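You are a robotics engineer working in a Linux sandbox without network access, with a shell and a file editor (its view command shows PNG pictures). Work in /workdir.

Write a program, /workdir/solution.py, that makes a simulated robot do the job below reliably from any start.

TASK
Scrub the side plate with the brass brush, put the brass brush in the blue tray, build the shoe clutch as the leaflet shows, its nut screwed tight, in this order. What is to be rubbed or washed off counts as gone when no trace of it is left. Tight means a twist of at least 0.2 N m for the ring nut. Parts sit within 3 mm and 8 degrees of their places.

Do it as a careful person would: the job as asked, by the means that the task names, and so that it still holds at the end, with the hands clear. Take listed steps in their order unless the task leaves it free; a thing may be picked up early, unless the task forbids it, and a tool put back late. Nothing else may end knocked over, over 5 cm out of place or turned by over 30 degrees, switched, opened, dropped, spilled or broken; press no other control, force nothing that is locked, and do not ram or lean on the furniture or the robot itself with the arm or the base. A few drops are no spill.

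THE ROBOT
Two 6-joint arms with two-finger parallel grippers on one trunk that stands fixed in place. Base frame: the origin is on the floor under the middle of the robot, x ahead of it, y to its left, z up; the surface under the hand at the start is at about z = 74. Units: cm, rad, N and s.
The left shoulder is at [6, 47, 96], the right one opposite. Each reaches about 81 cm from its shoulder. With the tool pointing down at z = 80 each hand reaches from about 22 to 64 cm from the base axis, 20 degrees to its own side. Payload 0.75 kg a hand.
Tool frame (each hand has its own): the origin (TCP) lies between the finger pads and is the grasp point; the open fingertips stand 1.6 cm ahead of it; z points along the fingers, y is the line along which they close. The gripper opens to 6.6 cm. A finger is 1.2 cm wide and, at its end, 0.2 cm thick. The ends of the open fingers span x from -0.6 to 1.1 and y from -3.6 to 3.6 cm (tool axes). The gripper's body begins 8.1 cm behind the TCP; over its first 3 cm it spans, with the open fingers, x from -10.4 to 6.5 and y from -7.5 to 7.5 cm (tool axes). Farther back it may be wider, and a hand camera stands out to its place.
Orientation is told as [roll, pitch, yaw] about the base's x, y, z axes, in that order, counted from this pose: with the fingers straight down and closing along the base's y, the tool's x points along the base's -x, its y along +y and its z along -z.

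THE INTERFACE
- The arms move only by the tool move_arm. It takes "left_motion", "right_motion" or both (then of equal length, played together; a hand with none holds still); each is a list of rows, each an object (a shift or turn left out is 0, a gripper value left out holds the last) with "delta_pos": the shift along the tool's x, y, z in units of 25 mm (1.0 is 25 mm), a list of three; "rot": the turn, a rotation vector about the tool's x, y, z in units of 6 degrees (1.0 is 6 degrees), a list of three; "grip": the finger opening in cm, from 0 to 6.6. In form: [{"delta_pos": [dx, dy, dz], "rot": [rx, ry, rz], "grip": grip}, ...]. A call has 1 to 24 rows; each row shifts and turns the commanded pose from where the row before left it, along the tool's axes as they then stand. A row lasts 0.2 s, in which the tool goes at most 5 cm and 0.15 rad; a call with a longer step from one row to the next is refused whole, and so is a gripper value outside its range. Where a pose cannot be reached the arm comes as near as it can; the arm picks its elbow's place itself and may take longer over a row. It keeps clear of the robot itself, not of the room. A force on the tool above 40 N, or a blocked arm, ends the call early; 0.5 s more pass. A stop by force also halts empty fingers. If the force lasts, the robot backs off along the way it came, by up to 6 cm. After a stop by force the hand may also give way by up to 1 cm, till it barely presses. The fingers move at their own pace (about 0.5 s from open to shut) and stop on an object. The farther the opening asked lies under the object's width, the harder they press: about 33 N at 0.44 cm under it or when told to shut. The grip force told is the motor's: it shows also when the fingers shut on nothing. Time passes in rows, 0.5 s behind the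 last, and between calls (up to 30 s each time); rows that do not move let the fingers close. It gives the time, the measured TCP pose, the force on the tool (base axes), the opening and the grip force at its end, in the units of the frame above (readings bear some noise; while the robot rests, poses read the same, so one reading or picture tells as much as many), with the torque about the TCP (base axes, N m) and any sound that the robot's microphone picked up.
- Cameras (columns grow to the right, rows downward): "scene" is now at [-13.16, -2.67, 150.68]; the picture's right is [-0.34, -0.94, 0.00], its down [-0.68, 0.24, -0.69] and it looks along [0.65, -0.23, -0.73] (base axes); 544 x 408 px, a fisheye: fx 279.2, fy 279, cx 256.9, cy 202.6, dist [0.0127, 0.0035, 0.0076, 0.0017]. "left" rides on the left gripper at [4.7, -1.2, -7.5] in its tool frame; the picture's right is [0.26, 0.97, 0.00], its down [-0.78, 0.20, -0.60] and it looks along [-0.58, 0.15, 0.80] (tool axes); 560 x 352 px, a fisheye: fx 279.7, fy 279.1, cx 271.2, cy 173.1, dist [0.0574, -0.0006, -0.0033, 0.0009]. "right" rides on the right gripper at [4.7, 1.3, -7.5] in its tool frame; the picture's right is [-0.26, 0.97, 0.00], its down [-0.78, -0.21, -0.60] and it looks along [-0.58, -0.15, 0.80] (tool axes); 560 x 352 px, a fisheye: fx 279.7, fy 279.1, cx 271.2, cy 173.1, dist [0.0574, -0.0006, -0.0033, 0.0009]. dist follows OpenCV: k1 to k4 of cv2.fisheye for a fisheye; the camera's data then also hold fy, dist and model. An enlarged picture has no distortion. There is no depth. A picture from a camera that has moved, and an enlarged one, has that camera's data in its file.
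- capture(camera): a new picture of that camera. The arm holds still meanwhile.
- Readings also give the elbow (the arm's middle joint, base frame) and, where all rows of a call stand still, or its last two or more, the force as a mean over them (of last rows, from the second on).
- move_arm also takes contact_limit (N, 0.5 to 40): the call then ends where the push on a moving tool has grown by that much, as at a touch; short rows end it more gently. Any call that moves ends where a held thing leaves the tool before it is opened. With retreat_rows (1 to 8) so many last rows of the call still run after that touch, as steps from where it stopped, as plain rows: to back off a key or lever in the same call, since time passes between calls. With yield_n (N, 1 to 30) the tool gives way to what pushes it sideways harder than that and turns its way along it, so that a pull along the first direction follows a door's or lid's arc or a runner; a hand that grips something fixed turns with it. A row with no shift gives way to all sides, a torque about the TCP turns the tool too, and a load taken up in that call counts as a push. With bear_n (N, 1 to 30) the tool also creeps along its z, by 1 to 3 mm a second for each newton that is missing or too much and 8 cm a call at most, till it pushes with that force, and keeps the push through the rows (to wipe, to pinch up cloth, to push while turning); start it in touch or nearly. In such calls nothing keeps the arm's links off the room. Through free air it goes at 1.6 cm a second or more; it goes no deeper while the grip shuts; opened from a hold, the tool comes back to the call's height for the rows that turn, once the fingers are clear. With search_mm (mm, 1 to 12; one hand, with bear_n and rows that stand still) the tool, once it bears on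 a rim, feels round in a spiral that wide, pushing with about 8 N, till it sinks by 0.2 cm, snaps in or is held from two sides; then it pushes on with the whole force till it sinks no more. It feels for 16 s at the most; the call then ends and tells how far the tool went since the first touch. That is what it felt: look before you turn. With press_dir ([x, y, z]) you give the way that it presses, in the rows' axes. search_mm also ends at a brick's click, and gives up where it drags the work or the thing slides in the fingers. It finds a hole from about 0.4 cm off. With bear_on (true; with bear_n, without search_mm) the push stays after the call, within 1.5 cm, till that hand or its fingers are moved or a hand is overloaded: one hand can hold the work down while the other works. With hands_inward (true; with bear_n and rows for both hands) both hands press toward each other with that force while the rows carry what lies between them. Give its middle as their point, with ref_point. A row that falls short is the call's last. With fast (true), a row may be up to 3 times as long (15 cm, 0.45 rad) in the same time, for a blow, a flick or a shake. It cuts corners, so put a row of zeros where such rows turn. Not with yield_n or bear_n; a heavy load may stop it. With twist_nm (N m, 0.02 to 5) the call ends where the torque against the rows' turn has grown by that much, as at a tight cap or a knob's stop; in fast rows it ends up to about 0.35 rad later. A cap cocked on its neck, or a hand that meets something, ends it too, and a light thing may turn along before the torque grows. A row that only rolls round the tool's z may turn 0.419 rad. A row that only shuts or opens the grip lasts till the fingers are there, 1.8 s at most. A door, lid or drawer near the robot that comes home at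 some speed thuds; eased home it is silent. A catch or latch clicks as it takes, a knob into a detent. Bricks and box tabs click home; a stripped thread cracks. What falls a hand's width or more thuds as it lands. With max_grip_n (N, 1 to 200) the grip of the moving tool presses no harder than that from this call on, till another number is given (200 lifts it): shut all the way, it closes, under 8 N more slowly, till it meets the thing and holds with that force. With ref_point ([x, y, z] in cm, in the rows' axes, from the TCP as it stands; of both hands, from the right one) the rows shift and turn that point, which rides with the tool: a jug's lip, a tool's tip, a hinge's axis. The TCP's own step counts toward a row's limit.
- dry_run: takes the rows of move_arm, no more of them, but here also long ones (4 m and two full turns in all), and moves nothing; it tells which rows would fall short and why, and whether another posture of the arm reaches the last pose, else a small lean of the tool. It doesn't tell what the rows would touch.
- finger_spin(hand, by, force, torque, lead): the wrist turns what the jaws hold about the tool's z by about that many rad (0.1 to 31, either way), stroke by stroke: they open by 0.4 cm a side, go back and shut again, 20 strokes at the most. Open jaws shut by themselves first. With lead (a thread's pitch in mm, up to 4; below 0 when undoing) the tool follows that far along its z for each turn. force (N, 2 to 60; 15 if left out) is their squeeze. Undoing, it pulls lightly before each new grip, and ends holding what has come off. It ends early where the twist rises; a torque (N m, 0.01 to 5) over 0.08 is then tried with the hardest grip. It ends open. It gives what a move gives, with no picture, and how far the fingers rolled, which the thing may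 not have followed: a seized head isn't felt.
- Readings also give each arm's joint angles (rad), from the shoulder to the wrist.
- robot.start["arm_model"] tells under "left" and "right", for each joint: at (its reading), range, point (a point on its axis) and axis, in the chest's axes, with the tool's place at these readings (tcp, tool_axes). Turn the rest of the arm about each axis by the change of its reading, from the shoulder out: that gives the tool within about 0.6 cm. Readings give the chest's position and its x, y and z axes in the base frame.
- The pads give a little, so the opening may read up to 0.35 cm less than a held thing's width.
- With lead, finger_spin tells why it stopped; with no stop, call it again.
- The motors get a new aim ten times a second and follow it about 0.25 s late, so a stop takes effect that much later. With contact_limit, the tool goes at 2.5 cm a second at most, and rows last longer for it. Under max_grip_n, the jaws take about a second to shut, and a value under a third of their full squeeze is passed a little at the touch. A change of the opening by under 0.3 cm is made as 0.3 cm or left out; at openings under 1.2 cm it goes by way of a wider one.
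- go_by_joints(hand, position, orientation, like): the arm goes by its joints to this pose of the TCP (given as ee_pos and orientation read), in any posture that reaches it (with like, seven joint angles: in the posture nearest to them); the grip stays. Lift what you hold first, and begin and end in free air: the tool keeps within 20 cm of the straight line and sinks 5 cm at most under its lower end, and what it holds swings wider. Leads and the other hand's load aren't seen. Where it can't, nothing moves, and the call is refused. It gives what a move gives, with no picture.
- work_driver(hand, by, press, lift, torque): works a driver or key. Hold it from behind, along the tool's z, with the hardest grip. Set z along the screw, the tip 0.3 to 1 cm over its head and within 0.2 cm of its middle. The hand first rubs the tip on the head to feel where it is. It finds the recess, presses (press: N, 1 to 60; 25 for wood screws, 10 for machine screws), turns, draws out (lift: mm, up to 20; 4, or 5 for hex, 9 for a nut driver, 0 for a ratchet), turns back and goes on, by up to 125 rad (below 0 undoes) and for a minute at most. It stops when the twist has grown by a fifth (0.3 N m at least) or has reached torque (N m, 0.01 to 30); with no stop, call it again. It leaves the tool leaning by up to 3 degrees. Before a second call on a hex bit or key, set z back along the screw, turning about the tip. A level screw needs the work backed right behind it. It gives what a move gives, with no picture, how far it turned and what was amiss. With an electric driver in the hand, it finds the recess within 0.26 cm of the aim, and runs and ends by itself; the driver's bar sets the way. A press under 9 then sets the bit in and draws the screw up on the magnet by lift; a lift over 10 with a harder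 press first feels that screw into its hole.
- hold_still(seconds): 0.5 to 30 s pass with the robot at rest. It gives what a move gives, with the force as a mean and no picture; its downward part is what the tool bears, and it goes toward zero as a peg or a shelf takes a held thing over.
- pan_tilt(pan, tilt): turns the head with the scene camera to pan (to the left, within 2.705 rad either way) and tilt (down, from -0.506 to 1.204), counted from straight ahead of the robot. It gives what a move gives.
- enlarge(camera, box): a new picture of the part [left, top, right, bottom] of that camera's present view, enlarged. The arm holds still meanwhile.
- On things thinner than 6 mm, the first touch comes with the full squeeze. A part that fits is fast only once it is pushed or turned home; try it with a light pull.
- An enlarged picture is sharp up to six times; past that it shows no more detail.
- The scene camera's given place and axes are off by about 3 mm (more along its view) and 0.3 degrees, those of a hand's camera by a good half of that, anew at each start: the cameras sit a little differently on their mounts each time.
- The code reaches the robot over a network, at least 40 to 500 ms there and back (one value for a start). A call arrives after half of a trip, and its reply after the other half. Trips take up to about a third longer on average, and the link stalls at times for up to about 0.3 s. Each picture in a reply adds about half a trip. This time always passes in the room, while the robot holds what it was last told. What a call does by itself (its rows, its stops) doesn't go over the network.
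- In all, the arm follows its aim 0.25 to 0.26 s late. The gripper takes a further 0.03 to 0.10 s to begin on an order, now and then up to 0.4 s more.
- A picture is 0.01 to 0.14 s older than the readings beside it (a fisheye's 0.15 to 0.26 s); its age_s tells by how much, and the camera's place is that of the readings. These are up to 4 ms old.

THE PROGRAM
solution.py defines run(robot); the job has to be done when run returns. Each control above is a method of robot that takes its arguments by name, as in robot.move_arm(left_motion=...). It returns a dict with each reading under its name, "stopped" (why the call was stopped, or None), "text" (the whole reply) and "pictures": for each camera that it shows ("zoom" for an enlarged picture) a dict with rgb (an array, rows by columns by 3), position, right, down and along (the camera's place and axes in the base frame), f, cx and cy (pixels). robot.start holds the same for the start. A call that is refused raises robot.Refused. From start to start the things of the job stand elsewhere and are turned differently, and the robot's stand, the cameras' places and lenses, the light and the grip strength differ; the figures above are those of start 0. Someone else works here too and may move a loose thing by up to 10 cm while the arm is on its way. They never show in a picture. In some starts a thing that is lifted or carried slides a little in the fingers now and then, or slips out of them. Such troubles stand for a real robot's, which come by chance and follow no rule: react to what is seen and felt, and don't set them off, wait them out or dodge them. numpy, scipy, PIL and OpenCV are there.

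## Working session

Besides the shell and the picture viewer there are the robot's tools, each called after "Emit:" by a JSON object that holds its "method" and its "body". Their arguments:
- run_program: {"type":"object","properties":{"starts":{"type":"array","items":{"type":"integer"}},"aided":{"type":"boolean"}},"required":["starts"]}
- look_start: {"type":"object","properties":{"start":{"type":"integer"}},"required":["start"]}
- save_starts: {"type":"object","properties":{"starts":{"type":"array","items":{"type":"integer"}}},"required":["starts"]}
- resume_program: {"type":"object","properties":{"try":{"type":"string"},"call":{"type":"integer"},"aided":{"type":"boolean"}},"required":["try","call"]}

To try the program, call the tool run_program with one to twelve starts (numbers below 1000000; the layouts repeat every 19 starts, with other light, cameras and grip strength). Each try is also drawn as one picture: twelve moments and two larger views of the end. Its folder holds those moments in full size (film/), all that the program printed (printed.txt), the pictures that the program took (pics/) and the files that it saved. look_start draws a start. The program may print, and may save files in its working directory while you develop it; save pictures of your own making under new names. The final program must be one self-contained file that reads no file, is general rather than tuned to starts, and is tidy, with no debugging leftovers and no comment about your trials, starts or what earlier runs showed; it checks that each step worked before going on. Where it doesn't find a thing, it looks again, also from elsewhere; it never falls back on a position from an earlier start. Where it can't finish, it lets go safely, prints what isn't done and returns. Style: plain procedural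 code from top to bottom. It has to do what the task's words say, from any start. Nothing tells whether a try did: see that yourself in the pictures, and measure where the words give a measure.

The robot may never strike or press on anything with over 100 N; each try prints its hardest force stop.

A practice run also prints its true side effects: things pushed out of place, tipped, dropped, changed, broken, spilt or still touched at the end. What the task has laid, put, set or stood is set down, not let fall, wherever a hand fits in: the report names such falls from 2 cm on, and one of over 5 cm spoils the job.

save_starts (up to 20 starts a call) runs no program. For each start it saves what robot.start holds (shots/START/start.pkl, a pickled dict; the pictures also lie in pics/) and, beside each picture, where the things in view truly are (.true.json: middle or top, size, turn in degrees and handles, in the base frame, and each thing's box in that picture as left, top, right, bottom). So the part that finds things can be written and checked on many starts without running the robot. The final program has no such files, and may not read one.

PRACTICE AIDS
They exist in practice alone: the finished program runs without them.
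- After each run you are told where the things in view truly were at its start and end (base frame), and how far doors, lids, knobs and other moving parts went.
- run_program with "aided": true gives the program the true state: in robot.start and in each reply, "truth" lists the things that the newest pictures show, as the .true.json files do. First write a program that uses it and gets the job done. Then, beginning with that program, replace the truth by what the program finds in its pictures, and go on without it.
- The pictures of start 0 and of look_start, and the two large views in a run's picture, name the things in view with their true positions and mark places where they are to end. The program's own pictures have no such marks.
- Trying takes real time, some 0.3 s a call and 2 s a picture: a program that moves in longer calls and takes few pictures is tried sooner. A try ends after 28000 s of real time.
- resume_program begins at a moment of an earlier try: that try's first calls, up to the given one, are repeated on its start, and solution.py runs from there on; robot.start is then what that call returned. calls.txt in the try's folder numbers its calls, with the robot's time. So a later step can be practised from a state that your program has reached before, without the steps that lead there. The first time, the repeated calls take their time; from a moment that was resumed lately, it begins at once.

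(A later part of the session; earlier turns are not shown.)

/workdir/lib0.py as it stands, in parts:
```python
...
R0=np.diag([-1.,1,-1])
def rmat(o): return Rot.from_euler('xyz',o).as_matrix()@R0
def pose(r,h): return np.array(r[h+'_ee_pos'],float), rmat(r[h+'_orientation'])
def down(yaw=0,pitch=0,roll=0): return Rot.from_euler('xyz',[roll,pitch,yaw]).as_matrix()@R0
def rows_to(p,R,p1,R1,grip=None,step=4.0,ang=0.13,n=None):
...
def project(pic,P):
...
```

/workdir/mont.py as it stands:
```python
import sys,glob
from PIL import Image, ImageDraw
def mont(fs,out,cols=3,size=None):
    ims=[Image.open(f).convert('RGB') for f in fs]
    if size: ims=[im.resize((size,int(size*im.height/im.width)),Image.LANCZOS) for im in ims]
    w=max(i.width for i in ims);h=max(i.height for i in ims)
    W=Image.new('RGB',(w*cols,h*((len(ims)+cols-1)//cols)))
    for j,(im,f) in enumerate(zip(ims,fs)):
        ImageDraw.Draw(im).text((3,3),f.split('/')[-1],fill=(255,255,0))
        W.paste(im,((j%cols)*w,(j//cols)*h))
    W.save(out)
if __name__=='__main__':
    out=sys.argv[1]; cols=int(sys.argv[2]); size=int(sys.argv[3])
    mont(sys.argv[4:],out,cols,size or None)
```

View /workdir/v/a.png

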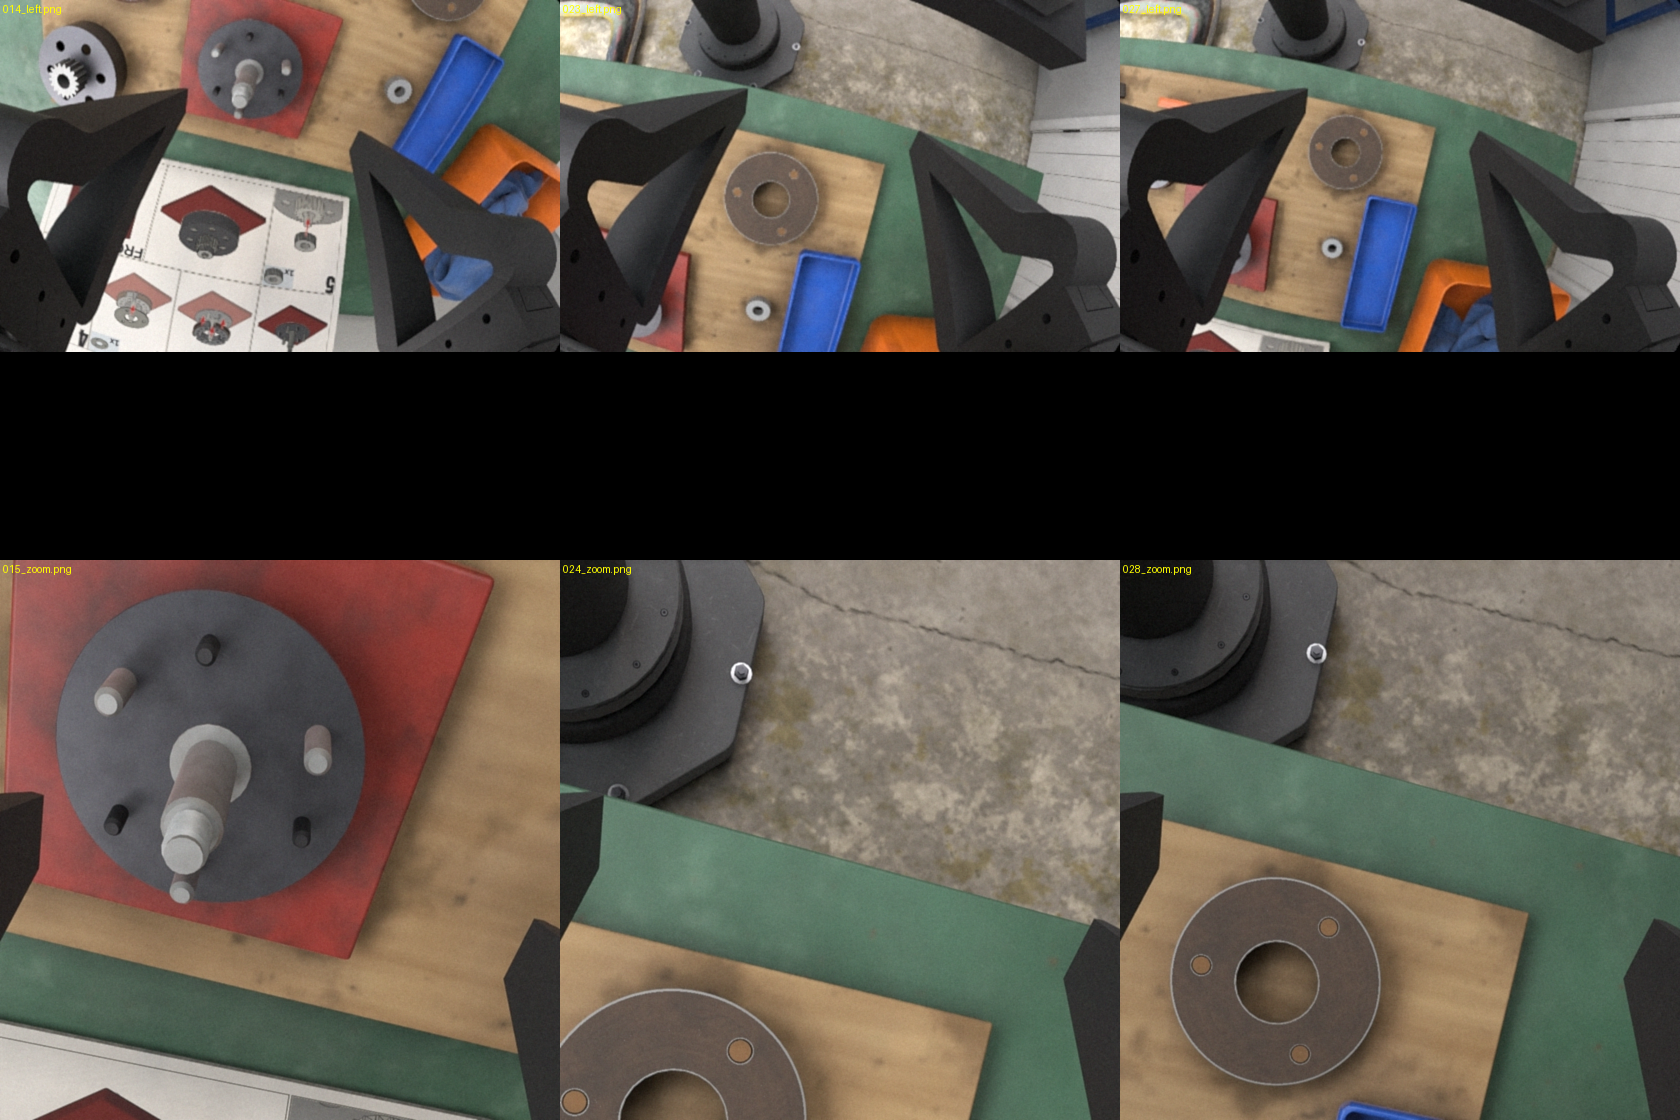

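```bash
cd /workdir; cat >> lib0.py <<'EOF'
def Rz(a): return Rot.from_rotvec([0,0,a]).as_matrix()
def Ry(a): return Rot.from_rotvec([0,a,0]).as_matrix()
def Rx(a): return Rot.from_rotvec([a,0,0]).as_matrix()
SH={'left':np.array([6,47,96.]),'right':np.array([6,-47,96.])}
def ik(h,p,R):
    d=p-20*R[:,2]-SH[h]; L=np.linalg.norm(d); a=np.arctan2(d[1],d[0])
    c=(L*L-30.594**2-900)/(2*30.594*30)
    bend=np.arccos(np.clip(c,-1,1))
    up=np.arctan2(np.hypot(d[0],d[1]),d[2])-np.arctan2(30*np.sin(bend),30.594+30*np.cos(bend))
    M=(Rz(a)@Ry(up+bend)).T@R
    q5=np.arctan2(M[1,2],M[0,2]); q6=np.arccos(np.clip(M[2,2],-1,1)); q7=np.arctan2(M[2,1],-M[2,0])
    return L,np.array([a,up-0.1974,bend+0.1974,q5,q6,q7])
def ok(h,p,R):
    L,q=ik(h,p,R)
    return L<59.8 and q[4]<2.15 and abs(q[5])<3.0 and abs(q[3])<2.5 and q[1]<1.2
CAMP={'left':np.array([4.7,-1.2,-7.5]),'right':np.array([4.7,1.3,-7.5])}
def view_pose(h,tgt,dist,yaw,pitch):
    R=Rz(np.radians(yaw))@Ry(-np.radians(pitch))@R0
    u=-CAMP[h]/np.linalg.norm(CAMP[h])
    return np.array(tgt)-R@(CAMP[h]+u*dist),R
class Bot:
    def __init__(s,robot):
        s.robot=robot; s.r=robot.start; s.cmd={h:pose(s.r,h) for h in SH}; s.log=[]
        s.cam={}
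        for h in SH:
            pic=s.r['pictures'].get(h) or robot.capture(camera=h)['pictures'][h]; p,R=pose(s.r,h)
            s.cam[h]=dict(pic); s.cam[h].update(position=R.T@(pic['position']-p),right=R.T@pic['right'],down=R.T@pic['down'],along=R.T@pic['along'])
    def go(s,h,p1,R1=None,grip=None,n=None,step=3.0,**k):
        p,R=s.cmd[h]; p1=np.array(p1,float); R1=R if R1 is None else R1
        rows=rows_to(p,R,p1,R1,grip,n=n,step=step)
        for i in range(0,len(rows),24):
            s.r=s.robot.move_arm(**{h+'_motion':rows[i:i+24]},**k)
            if 'out of reach' in s.r['text'] or s.r['stopped']:
                print('!!',[l for l in s.r['text'].split('\n') if 'reach' in l],s.r['stopped']); s.cmd[h]=pose(s.r,h); return s.r
        s.cmd[h]=(p1,R1)
        return s.r
    def handpic(s,h):
        p,R=pose(s.r,h); c=dict(s.cam[h]); c.update(position=p+R@c['position'],right=R@c['right'],down=R@c['down'],along=R@c['along']); return c
    def zoom(s,cam,P,rad,tag,base=None):
        c=base or s.handpic(cam); u,v=project(c,P); w=max(47,rad/np.linalg.norm(np.array(P)-c['position'])*c['f'])
        H,W=c['rgb'].shape[:2]; w=min(w,H/2-1); u=np.clip(u,w,W-w); v=np.clip(v,w,H-w)
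        r=s.robot.enlarge(camera=cam,box=[int(u-w),int(v-w),int(u+w),int(v+w)])
        s.log.append(dict(tag=tag,cam=cam,pic=r['pictures']['zoom'],r={k:v for k,v in s.r.items() if k!='pictures'},cmd=dict(s.cmd),truth=r.get('truth')))
        return r['pictures']['zoom']
    def save(s): pickle.dump(s.log,open('log.pkl','wb'))
EOF
cat > t.py <<'EOF'
from lib0 import *
s=pickle.load(open('shots/0/start.pkl','rb'))
for h in SH: print(ik(h,*pose(s,h)),s[h+'_joint angles'])
print(ik('left',np.array([37.25,29.9,96.11]),rmat([0.012,0.607,0.011])),[0.384, 0.405, 0.0, 1.461, 0.218, 1.845, 0.387])
for name,h,t in (('holder','left',[53.3,8,80]),('holder','right',[53.3,8,80]),('shoe','right',[47.6,-5.6,76]),('shoe','left',[47.6,-5.6,76]),('drum','right',[56.6,-17.8,78]),('nut','right',[59.7,-2.2,76]),('plate','left',[38,22.6,76.7]),('brush','left',[37.3,6,77]),('brush','right',[37.3,6,77])):
  for dist in (14,19):
    print(name,h,dist,[(y,p) for p in (-20,0,20,35) for y in range(-180,180,45) if ok(h,*view_pose(h,t,dist,y,p))])
EOF
python3 t.py
```

```text
(np.float64(47.31176665368979), array([-6.95800925e-01,  7.38764533e-02,  1.54718058e+00, -1.00235238e-04,
        1.53474783e+00, -6.92747100e-01])) [0.696, 0.075, 0.0, 1.546, 0.0, 1.534, 0.691]
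(np.float64(54.50361861571063), array([ 9.37257518e-01,  4.29349527e-01,  1.10184346e+00, -2.98572724e-04,
        1.62760155e+00,  9.33173128e-01])) [0.937, 0.431, 0.0, 1.1, 0.0, 1.628, 0.932]
(np.float64(48.88345584184697), array([-0.38355012,  0.40327187,  1.46184289, -0.2179208 ,  1.84425826,
       -0.38841532])) [0.384, 0.405, 0.0, 1.461, 0.218, 1.845, 0.387]
holder left 14 [(-180, -20), (90, -20), (-90, 0), (-45, 0), (-90, 20), (-45, 20), (0, 20), (-90, 35), (-45, 35), (0, 35)]
holder left 19 [(-180, -20), (-90, 0), (-45, 0), (0, 0), (-90, 20), (-45, 20), (0, 20), (-90, 35), (-45, 35), (0, 35)]
holder right 14 [(45, 35)]
holder right 19 [(45, 20), (45, 35), (90, 35)]
shoe right 14 [(-180, -20), (-90, -20), (135, -20), (-45, 0), (0, 0), (45, 0), (90, 0), (135, 0), (0, 20), (45, 20), (90, 20), (135, 20), (0, 35), (45, 35), (90, 35)]
shoe right 19 [(-180, -20), (-90, -20), (135, -20), (0, 0), (45, 0), (90, 0), (135, 0), (0, 20), (45, 20), (90, 20), (135, 20), (0, 35), (45, 35), (90, 35)]
shoe left 14 [(-90, 20), (-45, 20), (-90, 35), (-45, 35), (0, 35)]
shoe left 19 [(-90, 20), (-45, 20), (-90, 35), (-45, 35), (0, 35)]
drum right 14 [(-180, -20), (-135, -20), (-90, -20), (135, -20), (-45, 0), (0, 0), (45, 0), (90, 0), (135, 0), (-45, 20), (0, 20), (45, 20), (90, 20), (-45, 35), (0, 35), (45, 35), (90, 35)]
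drum right 19 [(-180, -20), (-135, -20), (-90, -20), (135, -20), (-45, 0), (0, 0), (45, 0), (90, 0), (135, 0), (-45, 20), (0, 20), (45, 20), (90, 20), (-45, 35), (0, 35), (45, 35), (90, 35)]
nut right 14 [(45, 20), (0, 35), (45, 35)]
nut right 19 [(45, 20), (0, 35), (45, 35), (90, 35)]
plate left 14 [(-180, -20), (-135, -20), (-90, -20), (-45, -20), (0, -20), (45, -20), (90, -20), (135, -20), (-180, 0), (-135, 0), (-90, 0), (-45, 0), (0, 0), (45, 0), (90, 0), (-180, 20), (-135, 20), (-90, 20), (-45, 20), (0, 20), (45, 20), (90, 20), (-180, 35), (-135, 35), (-90, 35), (0, 35), (45, 35), (90, 35)]
plate left 19 [(-180, -20), (-135, -20), (-90, -20), (-45, -20), (0, -20), (45, -20), (90, -20), (135, -20), (-180, 0), (-135, 0), (-90, 0), (-45, 0), (0, 0), (45, 0), (90, 0), (135, 0), (-180, 20), (-135, 20), (-90, 20), (-45, 20), (0, 20), (45, 20), (90, 20), (-180, 35), (-135, 35), (-90, 35), (0, 35), (45, 35), (90, 35)]
brush left 14 [(-180, -20), (-135, -20), (-90, -20), (-45, -20), (0, -20), (45, -20), (90, -20), (135, -20), (-180, 0), (-135, 0), (-90, 0), (-45, 0), (0, 0), (45, 0), (90, 0), (-180, 20), (-135, 20), (-90, 20), (-45, 20), (0, 20), (45, 20), (-135, 35), (-90, 35), (-45, 35), (0, 35), (45, 35)]
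brush left 19 [(-180, -20), (-135, -20), (-90, -20), (-45, -20), (0, -20), (45, -20), (90, -20), (135, -20), (-180, 0), (-135, 0), (-90, 0), (-45, 0), (0, 0), (45, 0), (90, 0), (-135, 20), (-90, 20), (-45, 20), (0, 20), (45, 20), (-135, 35), (-90, 35), (-45, 35), (0, 35), (45, 35)]
brush right 14 [(-180, -20), (-135, -20), (-90, -20), (45, 0), (90, 0), (0, 20), (45, 20), (90, 20), (135, 20), (0, 35), (45, 35), (90, 35), (135, 35)]
brush right 19 [(-180, -20), (-135, -20), (-90, -20), (45, 0), (90, 0), (135, 0), (0, 20), (45, 20), (90, 20), (135, 20), (0, 35), (45, 35), (90, 35), (135, 35)]
```

```bash
cd /workdir; cat > explore2.py <<'EOF'
def run(robot):
    b=Bot(robot)
    b.go('right',[30,-40,100],down(0.3))
    b.go('left',[30,40,100],down(-0.3))
    b.r=robot.pan_tilt(pan=0.05,tilt=0.85)
    sc=robot.capture(camera='scene')['pictures']['scene']
    things={'holder':[53.3,8,80],'shoe':[47.6,-5.6,76],'drum':[56.6,-17.8,78],'nut':[59.7,-2.2,76],'plate':[38,22.6,76.7],'brush':[37.3,6,77]}
    for k,P in things.items():
        u,v=project(sc,P); w=33 if k=='brush' else 30
        r=robot.enlarge(camera='scene',box=[int(u-w),int(v-w),int(u+w),int(v+w)])
        b.log.append(dict(tag=k,cam='scene',pic=r['pictures']['zoom']))
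    def views(h,k,lst,rad):
        for dist,yaw,pitch in lst:
            p,R=view_pose(h,things[k],dist,yaw,pitch)
            print(k,h,dist,yaw,pitch,p.round(1),ok(h,p,R))
            p0,_=b.cmd[h]
            if np.linalg.norm(p0-p)>15: b.go(h,[*(p0[:2]*0.9),max(p0[2],92)])
            b.go(h,p,R); b.r=robot.hold_still(seconds=0.7)
            b.zoom(h,things[k],rad,k)
    views('left','holder',[(20,0,0),(20,-90,0),(20,-45,20),(20,0,35),(20,-90,35)],8)
    views('left','plate',[(18,0,0),(18,-90,-20),(18,-45,40),(18,45,0)],6)
    views('left','brush',[(22,0,0),(22,0,-30),(22,0,35),(20,-90,0)],9.5)
    b.go('left',[30,20,95],down(-0.3));b.go('left',[30,40,100],down(-0.3))
    views('right','shoe',[(15,0,0),(15,90,0),(15,45,30),(15,135,-20)],4)
    views('right','drum',[(19,90,0),(19,0,0),(19,45,35)],6.5)
    views('right','nut',[(19,45,35),(16,45,25)],2.5)
    b.save()
EOF
cat lib0.py explore2.py > solution.py
```

```text
(no output)
```

Emit:
{"method": "run_program", "body": {"starts": [3], "aided": true}}

```text
start 3: the program ran to its end; ended at 105 s after 84 calls; force stops 0; side effects: none; picture: runs/004_start3/film.png
truly, at the start (base frame, cm): brass brush middle [37.3, 6.0, 76.8], turned -90.0 degrees; side plate middle [38.0, 22.6, 76.7], turned -90.0 degrees; tin top [53.1, 30.2, 75.6], turned -90.0 degrees; clutch shoe middle [47.6, -5.6, 75.9], turned -38.0 degrees; clutch shoe middle [39.7, -19.2, 75.7], turned 131.0 degrees; clutch shoe middle [31.0, -14.1, 75.7], turned 91.0 degrees; clutch drum middle [56.6, -17.8, 77.6], turned 160.0 degrees; ring nut middle [59.7, -2.2, 75.8], turned -174.0 degrees; blue tray middle [53.1, 30.2, 76.1], turned -90.0 degrees; shoe clutch board middle [47.8, 8.0, 75.4], turned -90.0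 degrees; drive plate on its holder middle [53.3, 8.0, 80.1], turned -90.0 degrees
truly, at the end (base frame, cm): brass brush middle [37.3, 6.0, 76.8], turned -90.0 degrees; side plate middle [38.0, 22.6, 76.7], turned -90.0 degrees; tin top [53.1, 30.2, 75.6], turned -90.0 degrees; clutch shoe middle [47.6, -5.6, 75.9], turned -38.0 degrees; clutch shoe middle [39.7, -19.2, 75.7], turned 131.0 degrees; clutch shoe middle [31.0, -14.1, 75.7], turned 91.0 degrees; clutch drum middle [56.6, -17.8, 77.6], turned 160.0 degrees; ring nut middle [59.7, -2.2, 75.8], turned -174.0 degrees; drive plate on its holder middle [53.3, 8.0, 80.1], turned -90.0 degrees; shoe clutch board middle [47.8, 8.0, 75.4], turned -90.0 degrees; shoe clutch leaflet middle [80.6, 11.3, 87.3], turned -98.0 degrees; blue tray middle [53.1, 30.2, 76.1], turned -90.0 degrees
holder left 20 0 0 [47.5  6.5 89.3] True
holder left 20 -90 0 [51.8 13.8 89.3] True
holder left 20 -45 20 [46.1 13.1 86.7] True
holder left 20 0 35 [43.2  6.5 84.3] True
holder left 20 -90 35 [51.8 18.1 84.3] True
plate left 18 0 0 [33.2 21.4 84.3] True
plate left 18 -90 -20 [36.8 24.5 85.5] True
plate left 18 -45 40 [31.1 27.8 79.5] False
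!! ["left hand out of reach, approached as far as the arm can: row 8 (row 8: the arm can't take that pose from this posture; short by 0.3 cm and 0.035 rad)"] None
plate left 18 45 0 [35.5 18.4 84.3] True
brush left 22 0 0 [30.4  4.2 88. ] True
brush left 22 0 -30 [36.8  4.2 89.9] False
brush left 22 0 35 [25.4  4.2 82. ] True
brush left 20 -90 0 [35.8 11.8 86.3] True
shoe right 15 0 0 [44.4 -4.7 81.1] True
shoe right 15 90 0 [46.7 -8.8 81.1] True
shoe right 15 45 30 [43.2 -8.7 78.8] True
shoe right 15 135 -20 [47.9 -7.1 81.9] True
drum right 19 90 0 [ 55.1 -23.1  86.4] True
drum right 19 0 0 [ 51.3 -16.3  86.4] True
drum right 19 45 35 [ 49.1 -23.2  81.9] True
nut right 19 45 35 [52.2 -7.6 79.9] True
nut right 16 45 25 [54.8 -5.6 79.8] True
```

```bash
cd /workdir; ls runs; ls runs/004*
```

```text
002_start15
003_start15
004_start3
calls.txt
film
film.png
log.pkl
pics
printed.txt
solution.py
```

```bash
cd /workdir; ls -la --time-style=full-iso runs/004*/pics | head -5; python3 -c "
import pickle
from PIL import Image
L=pickle.load(open('runs/004_start3/log.pkl','rb'))
import os; os.makedirs('g',exist_ok=True)
for i,l in enumerate(L):
    Image.fromarray(l['pic']['rgb']).save(f'g/{i:02d}_{l[\"tag\"]}_{l[\"cam\"]}.png')
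"; ls g; python3 mont.py v/a.png 3 0 g/*holder*;  python3 mont.py v/b.png 3 0 g/*shoe* g/*nut_r*
```

```text
total 11016
drwxr-xr-x 2 agent agent   4096 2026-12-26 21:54:25.840047329 +0000 .
drwxr-xr-x 4 agent agent   4096 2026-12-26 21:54:42.086487432 +0000 ..
-rw-r--r-- 1 agent agent    273 1970-01-01 00:00:00.000000000 +0000 000_left.json
-rw-r--r-- 1 agent agent 261758 1970-01-01 00:00:00.000000000 +0000 000_left.png
00_holder_scene.png
01_shoe_scene.png
02_drum_scene.png
03_nut_scene.png
04_plate_scene.png
05_brush_scene.png
06_holder_left.png
07_holder_left.png
08_holder_left.png
09_holder_left.png
10_holder_left.png
11_plate_left.png
12_plate_left.png
13_plate_left.png
14_plate_left.png
15_brush_left.png
16_brush_left.png
17_brush_left.png
18_brush_left.png
19_shoe_right.png
20_shoe_right.png
21_shoe_right.png
22_shoe_right.png
23_drum_right.png
24_drum_right.png
25_drum_right.png
26_nut_right.png
27_nut_right.png
```

View /workdir/v/a.png

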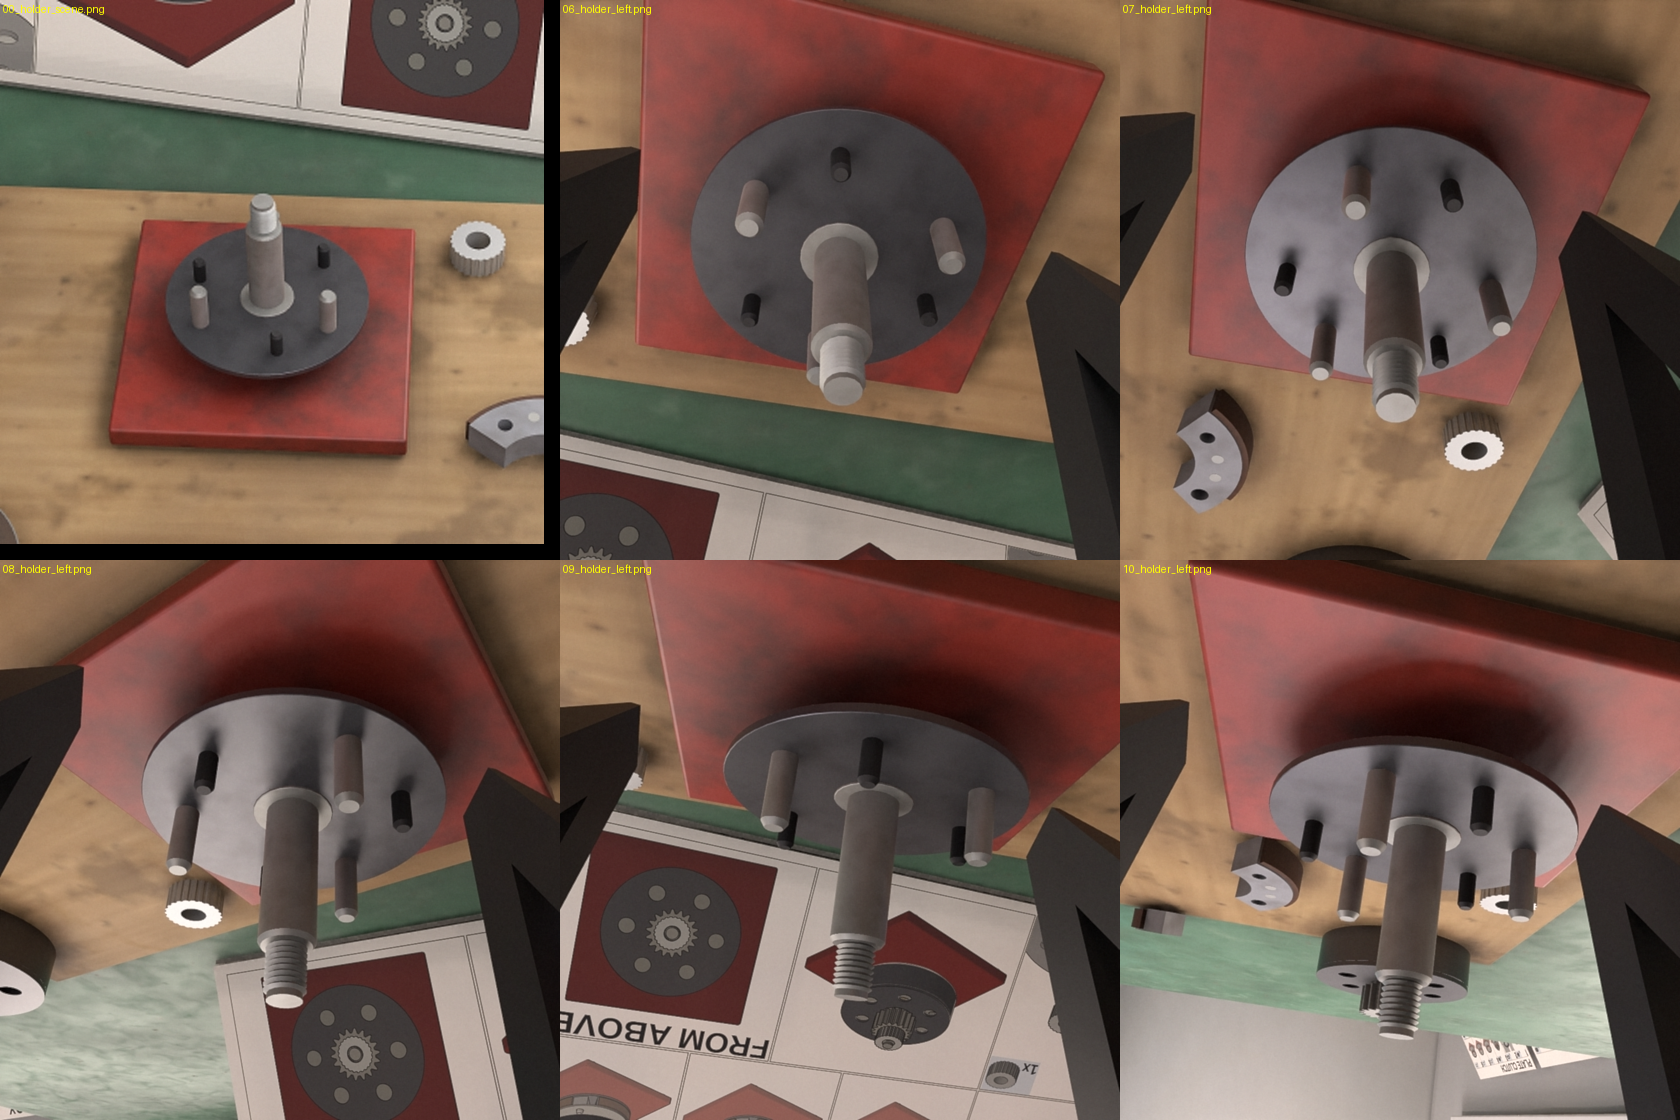

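View /workdir/v/b.png

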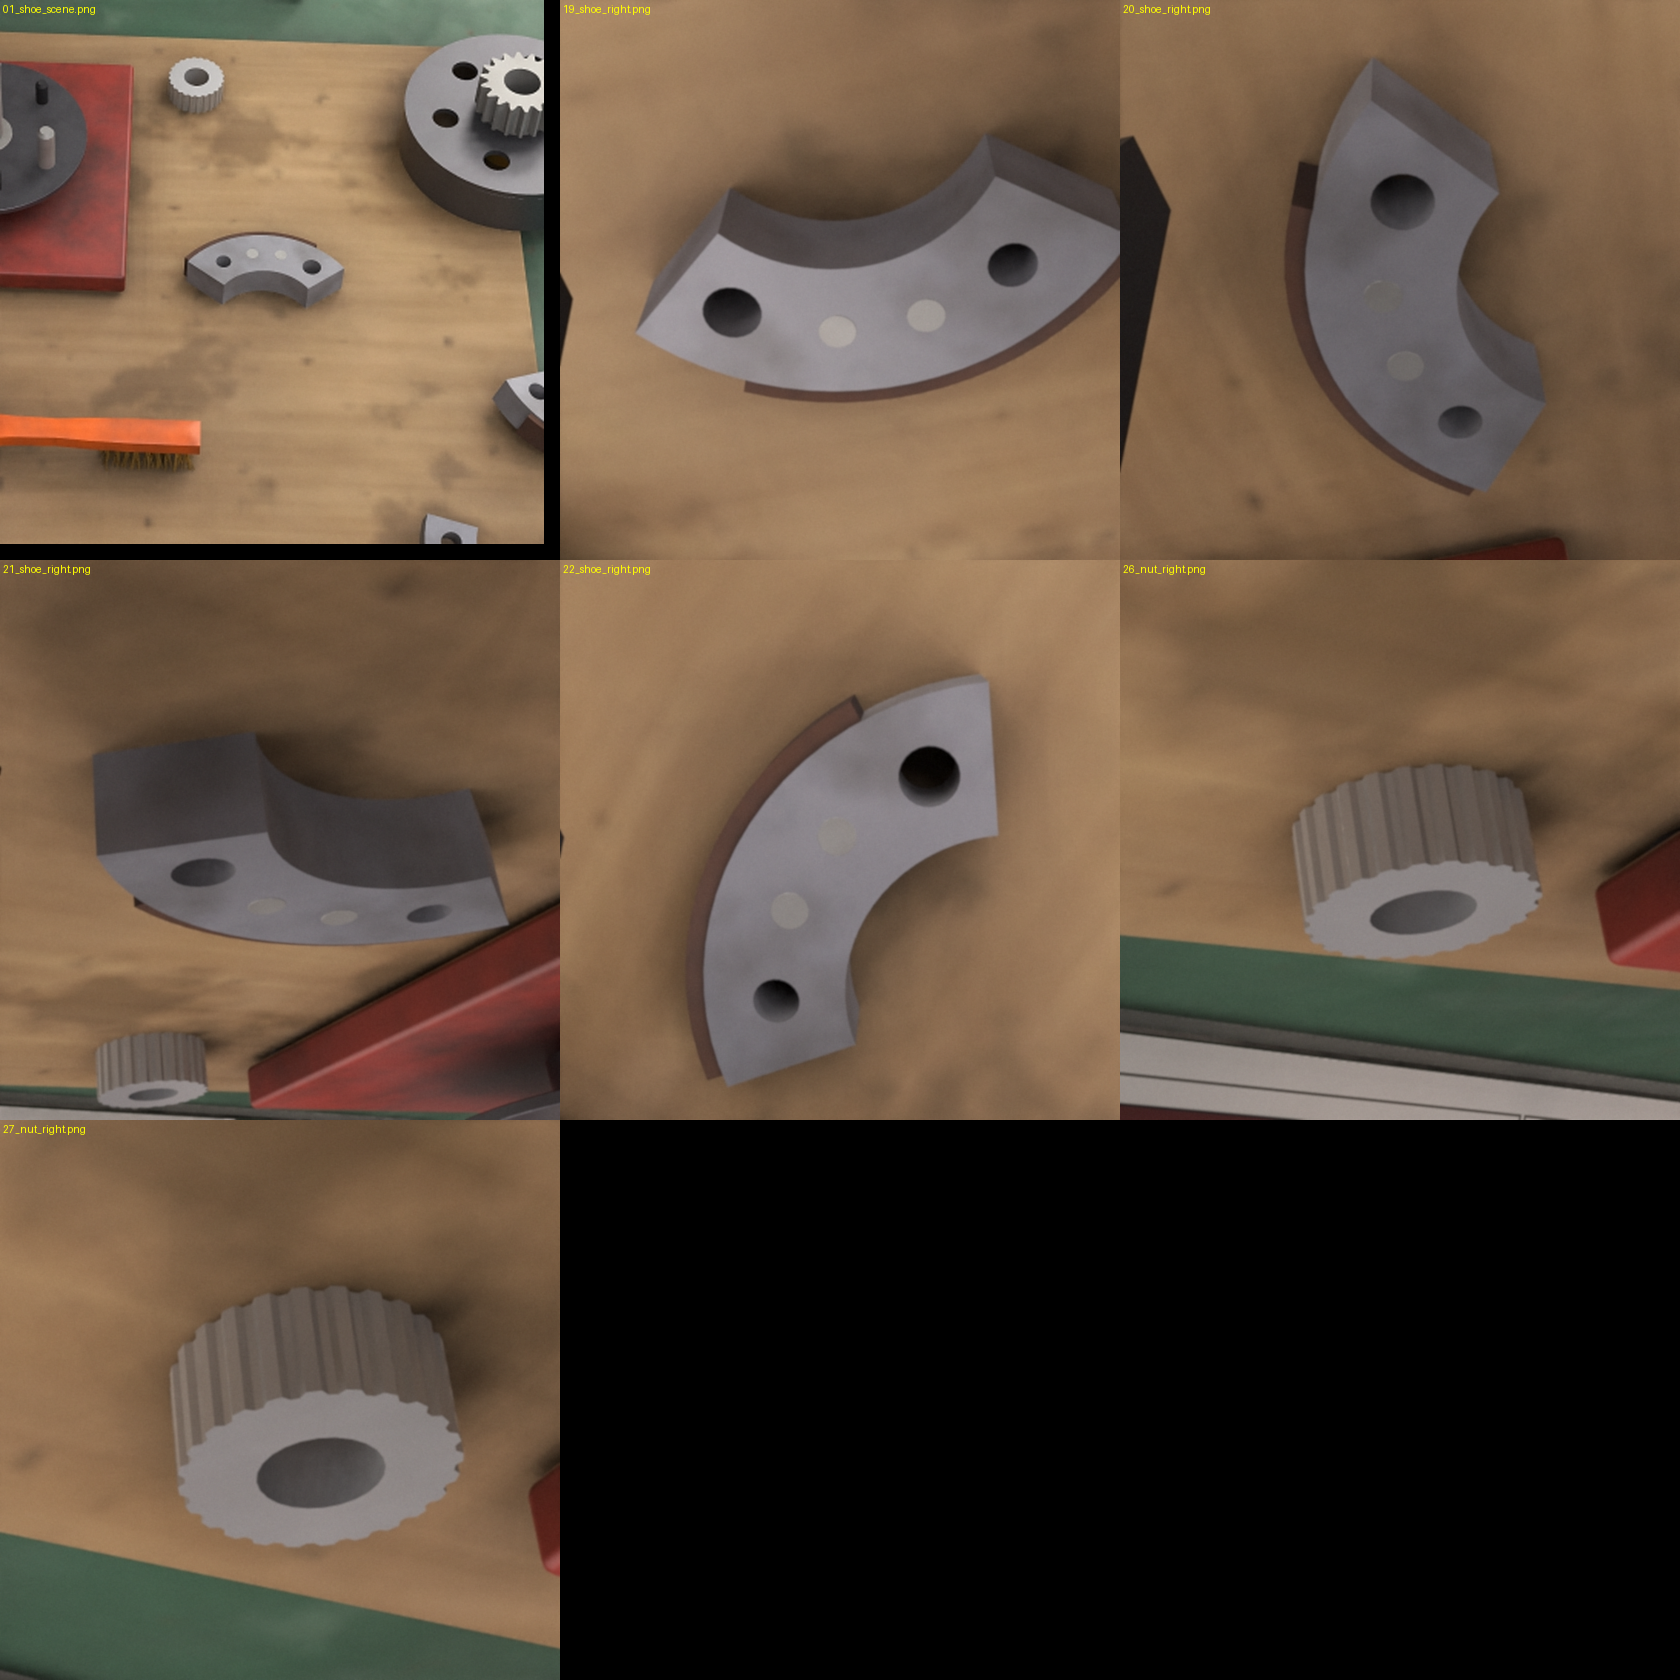

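```bash
cd /workdir; python3 mont.py v/a.png 4 440 g/*plate_l* g/*brush_l* g/*drum_r* g/05*
```

```text
(no output)
```

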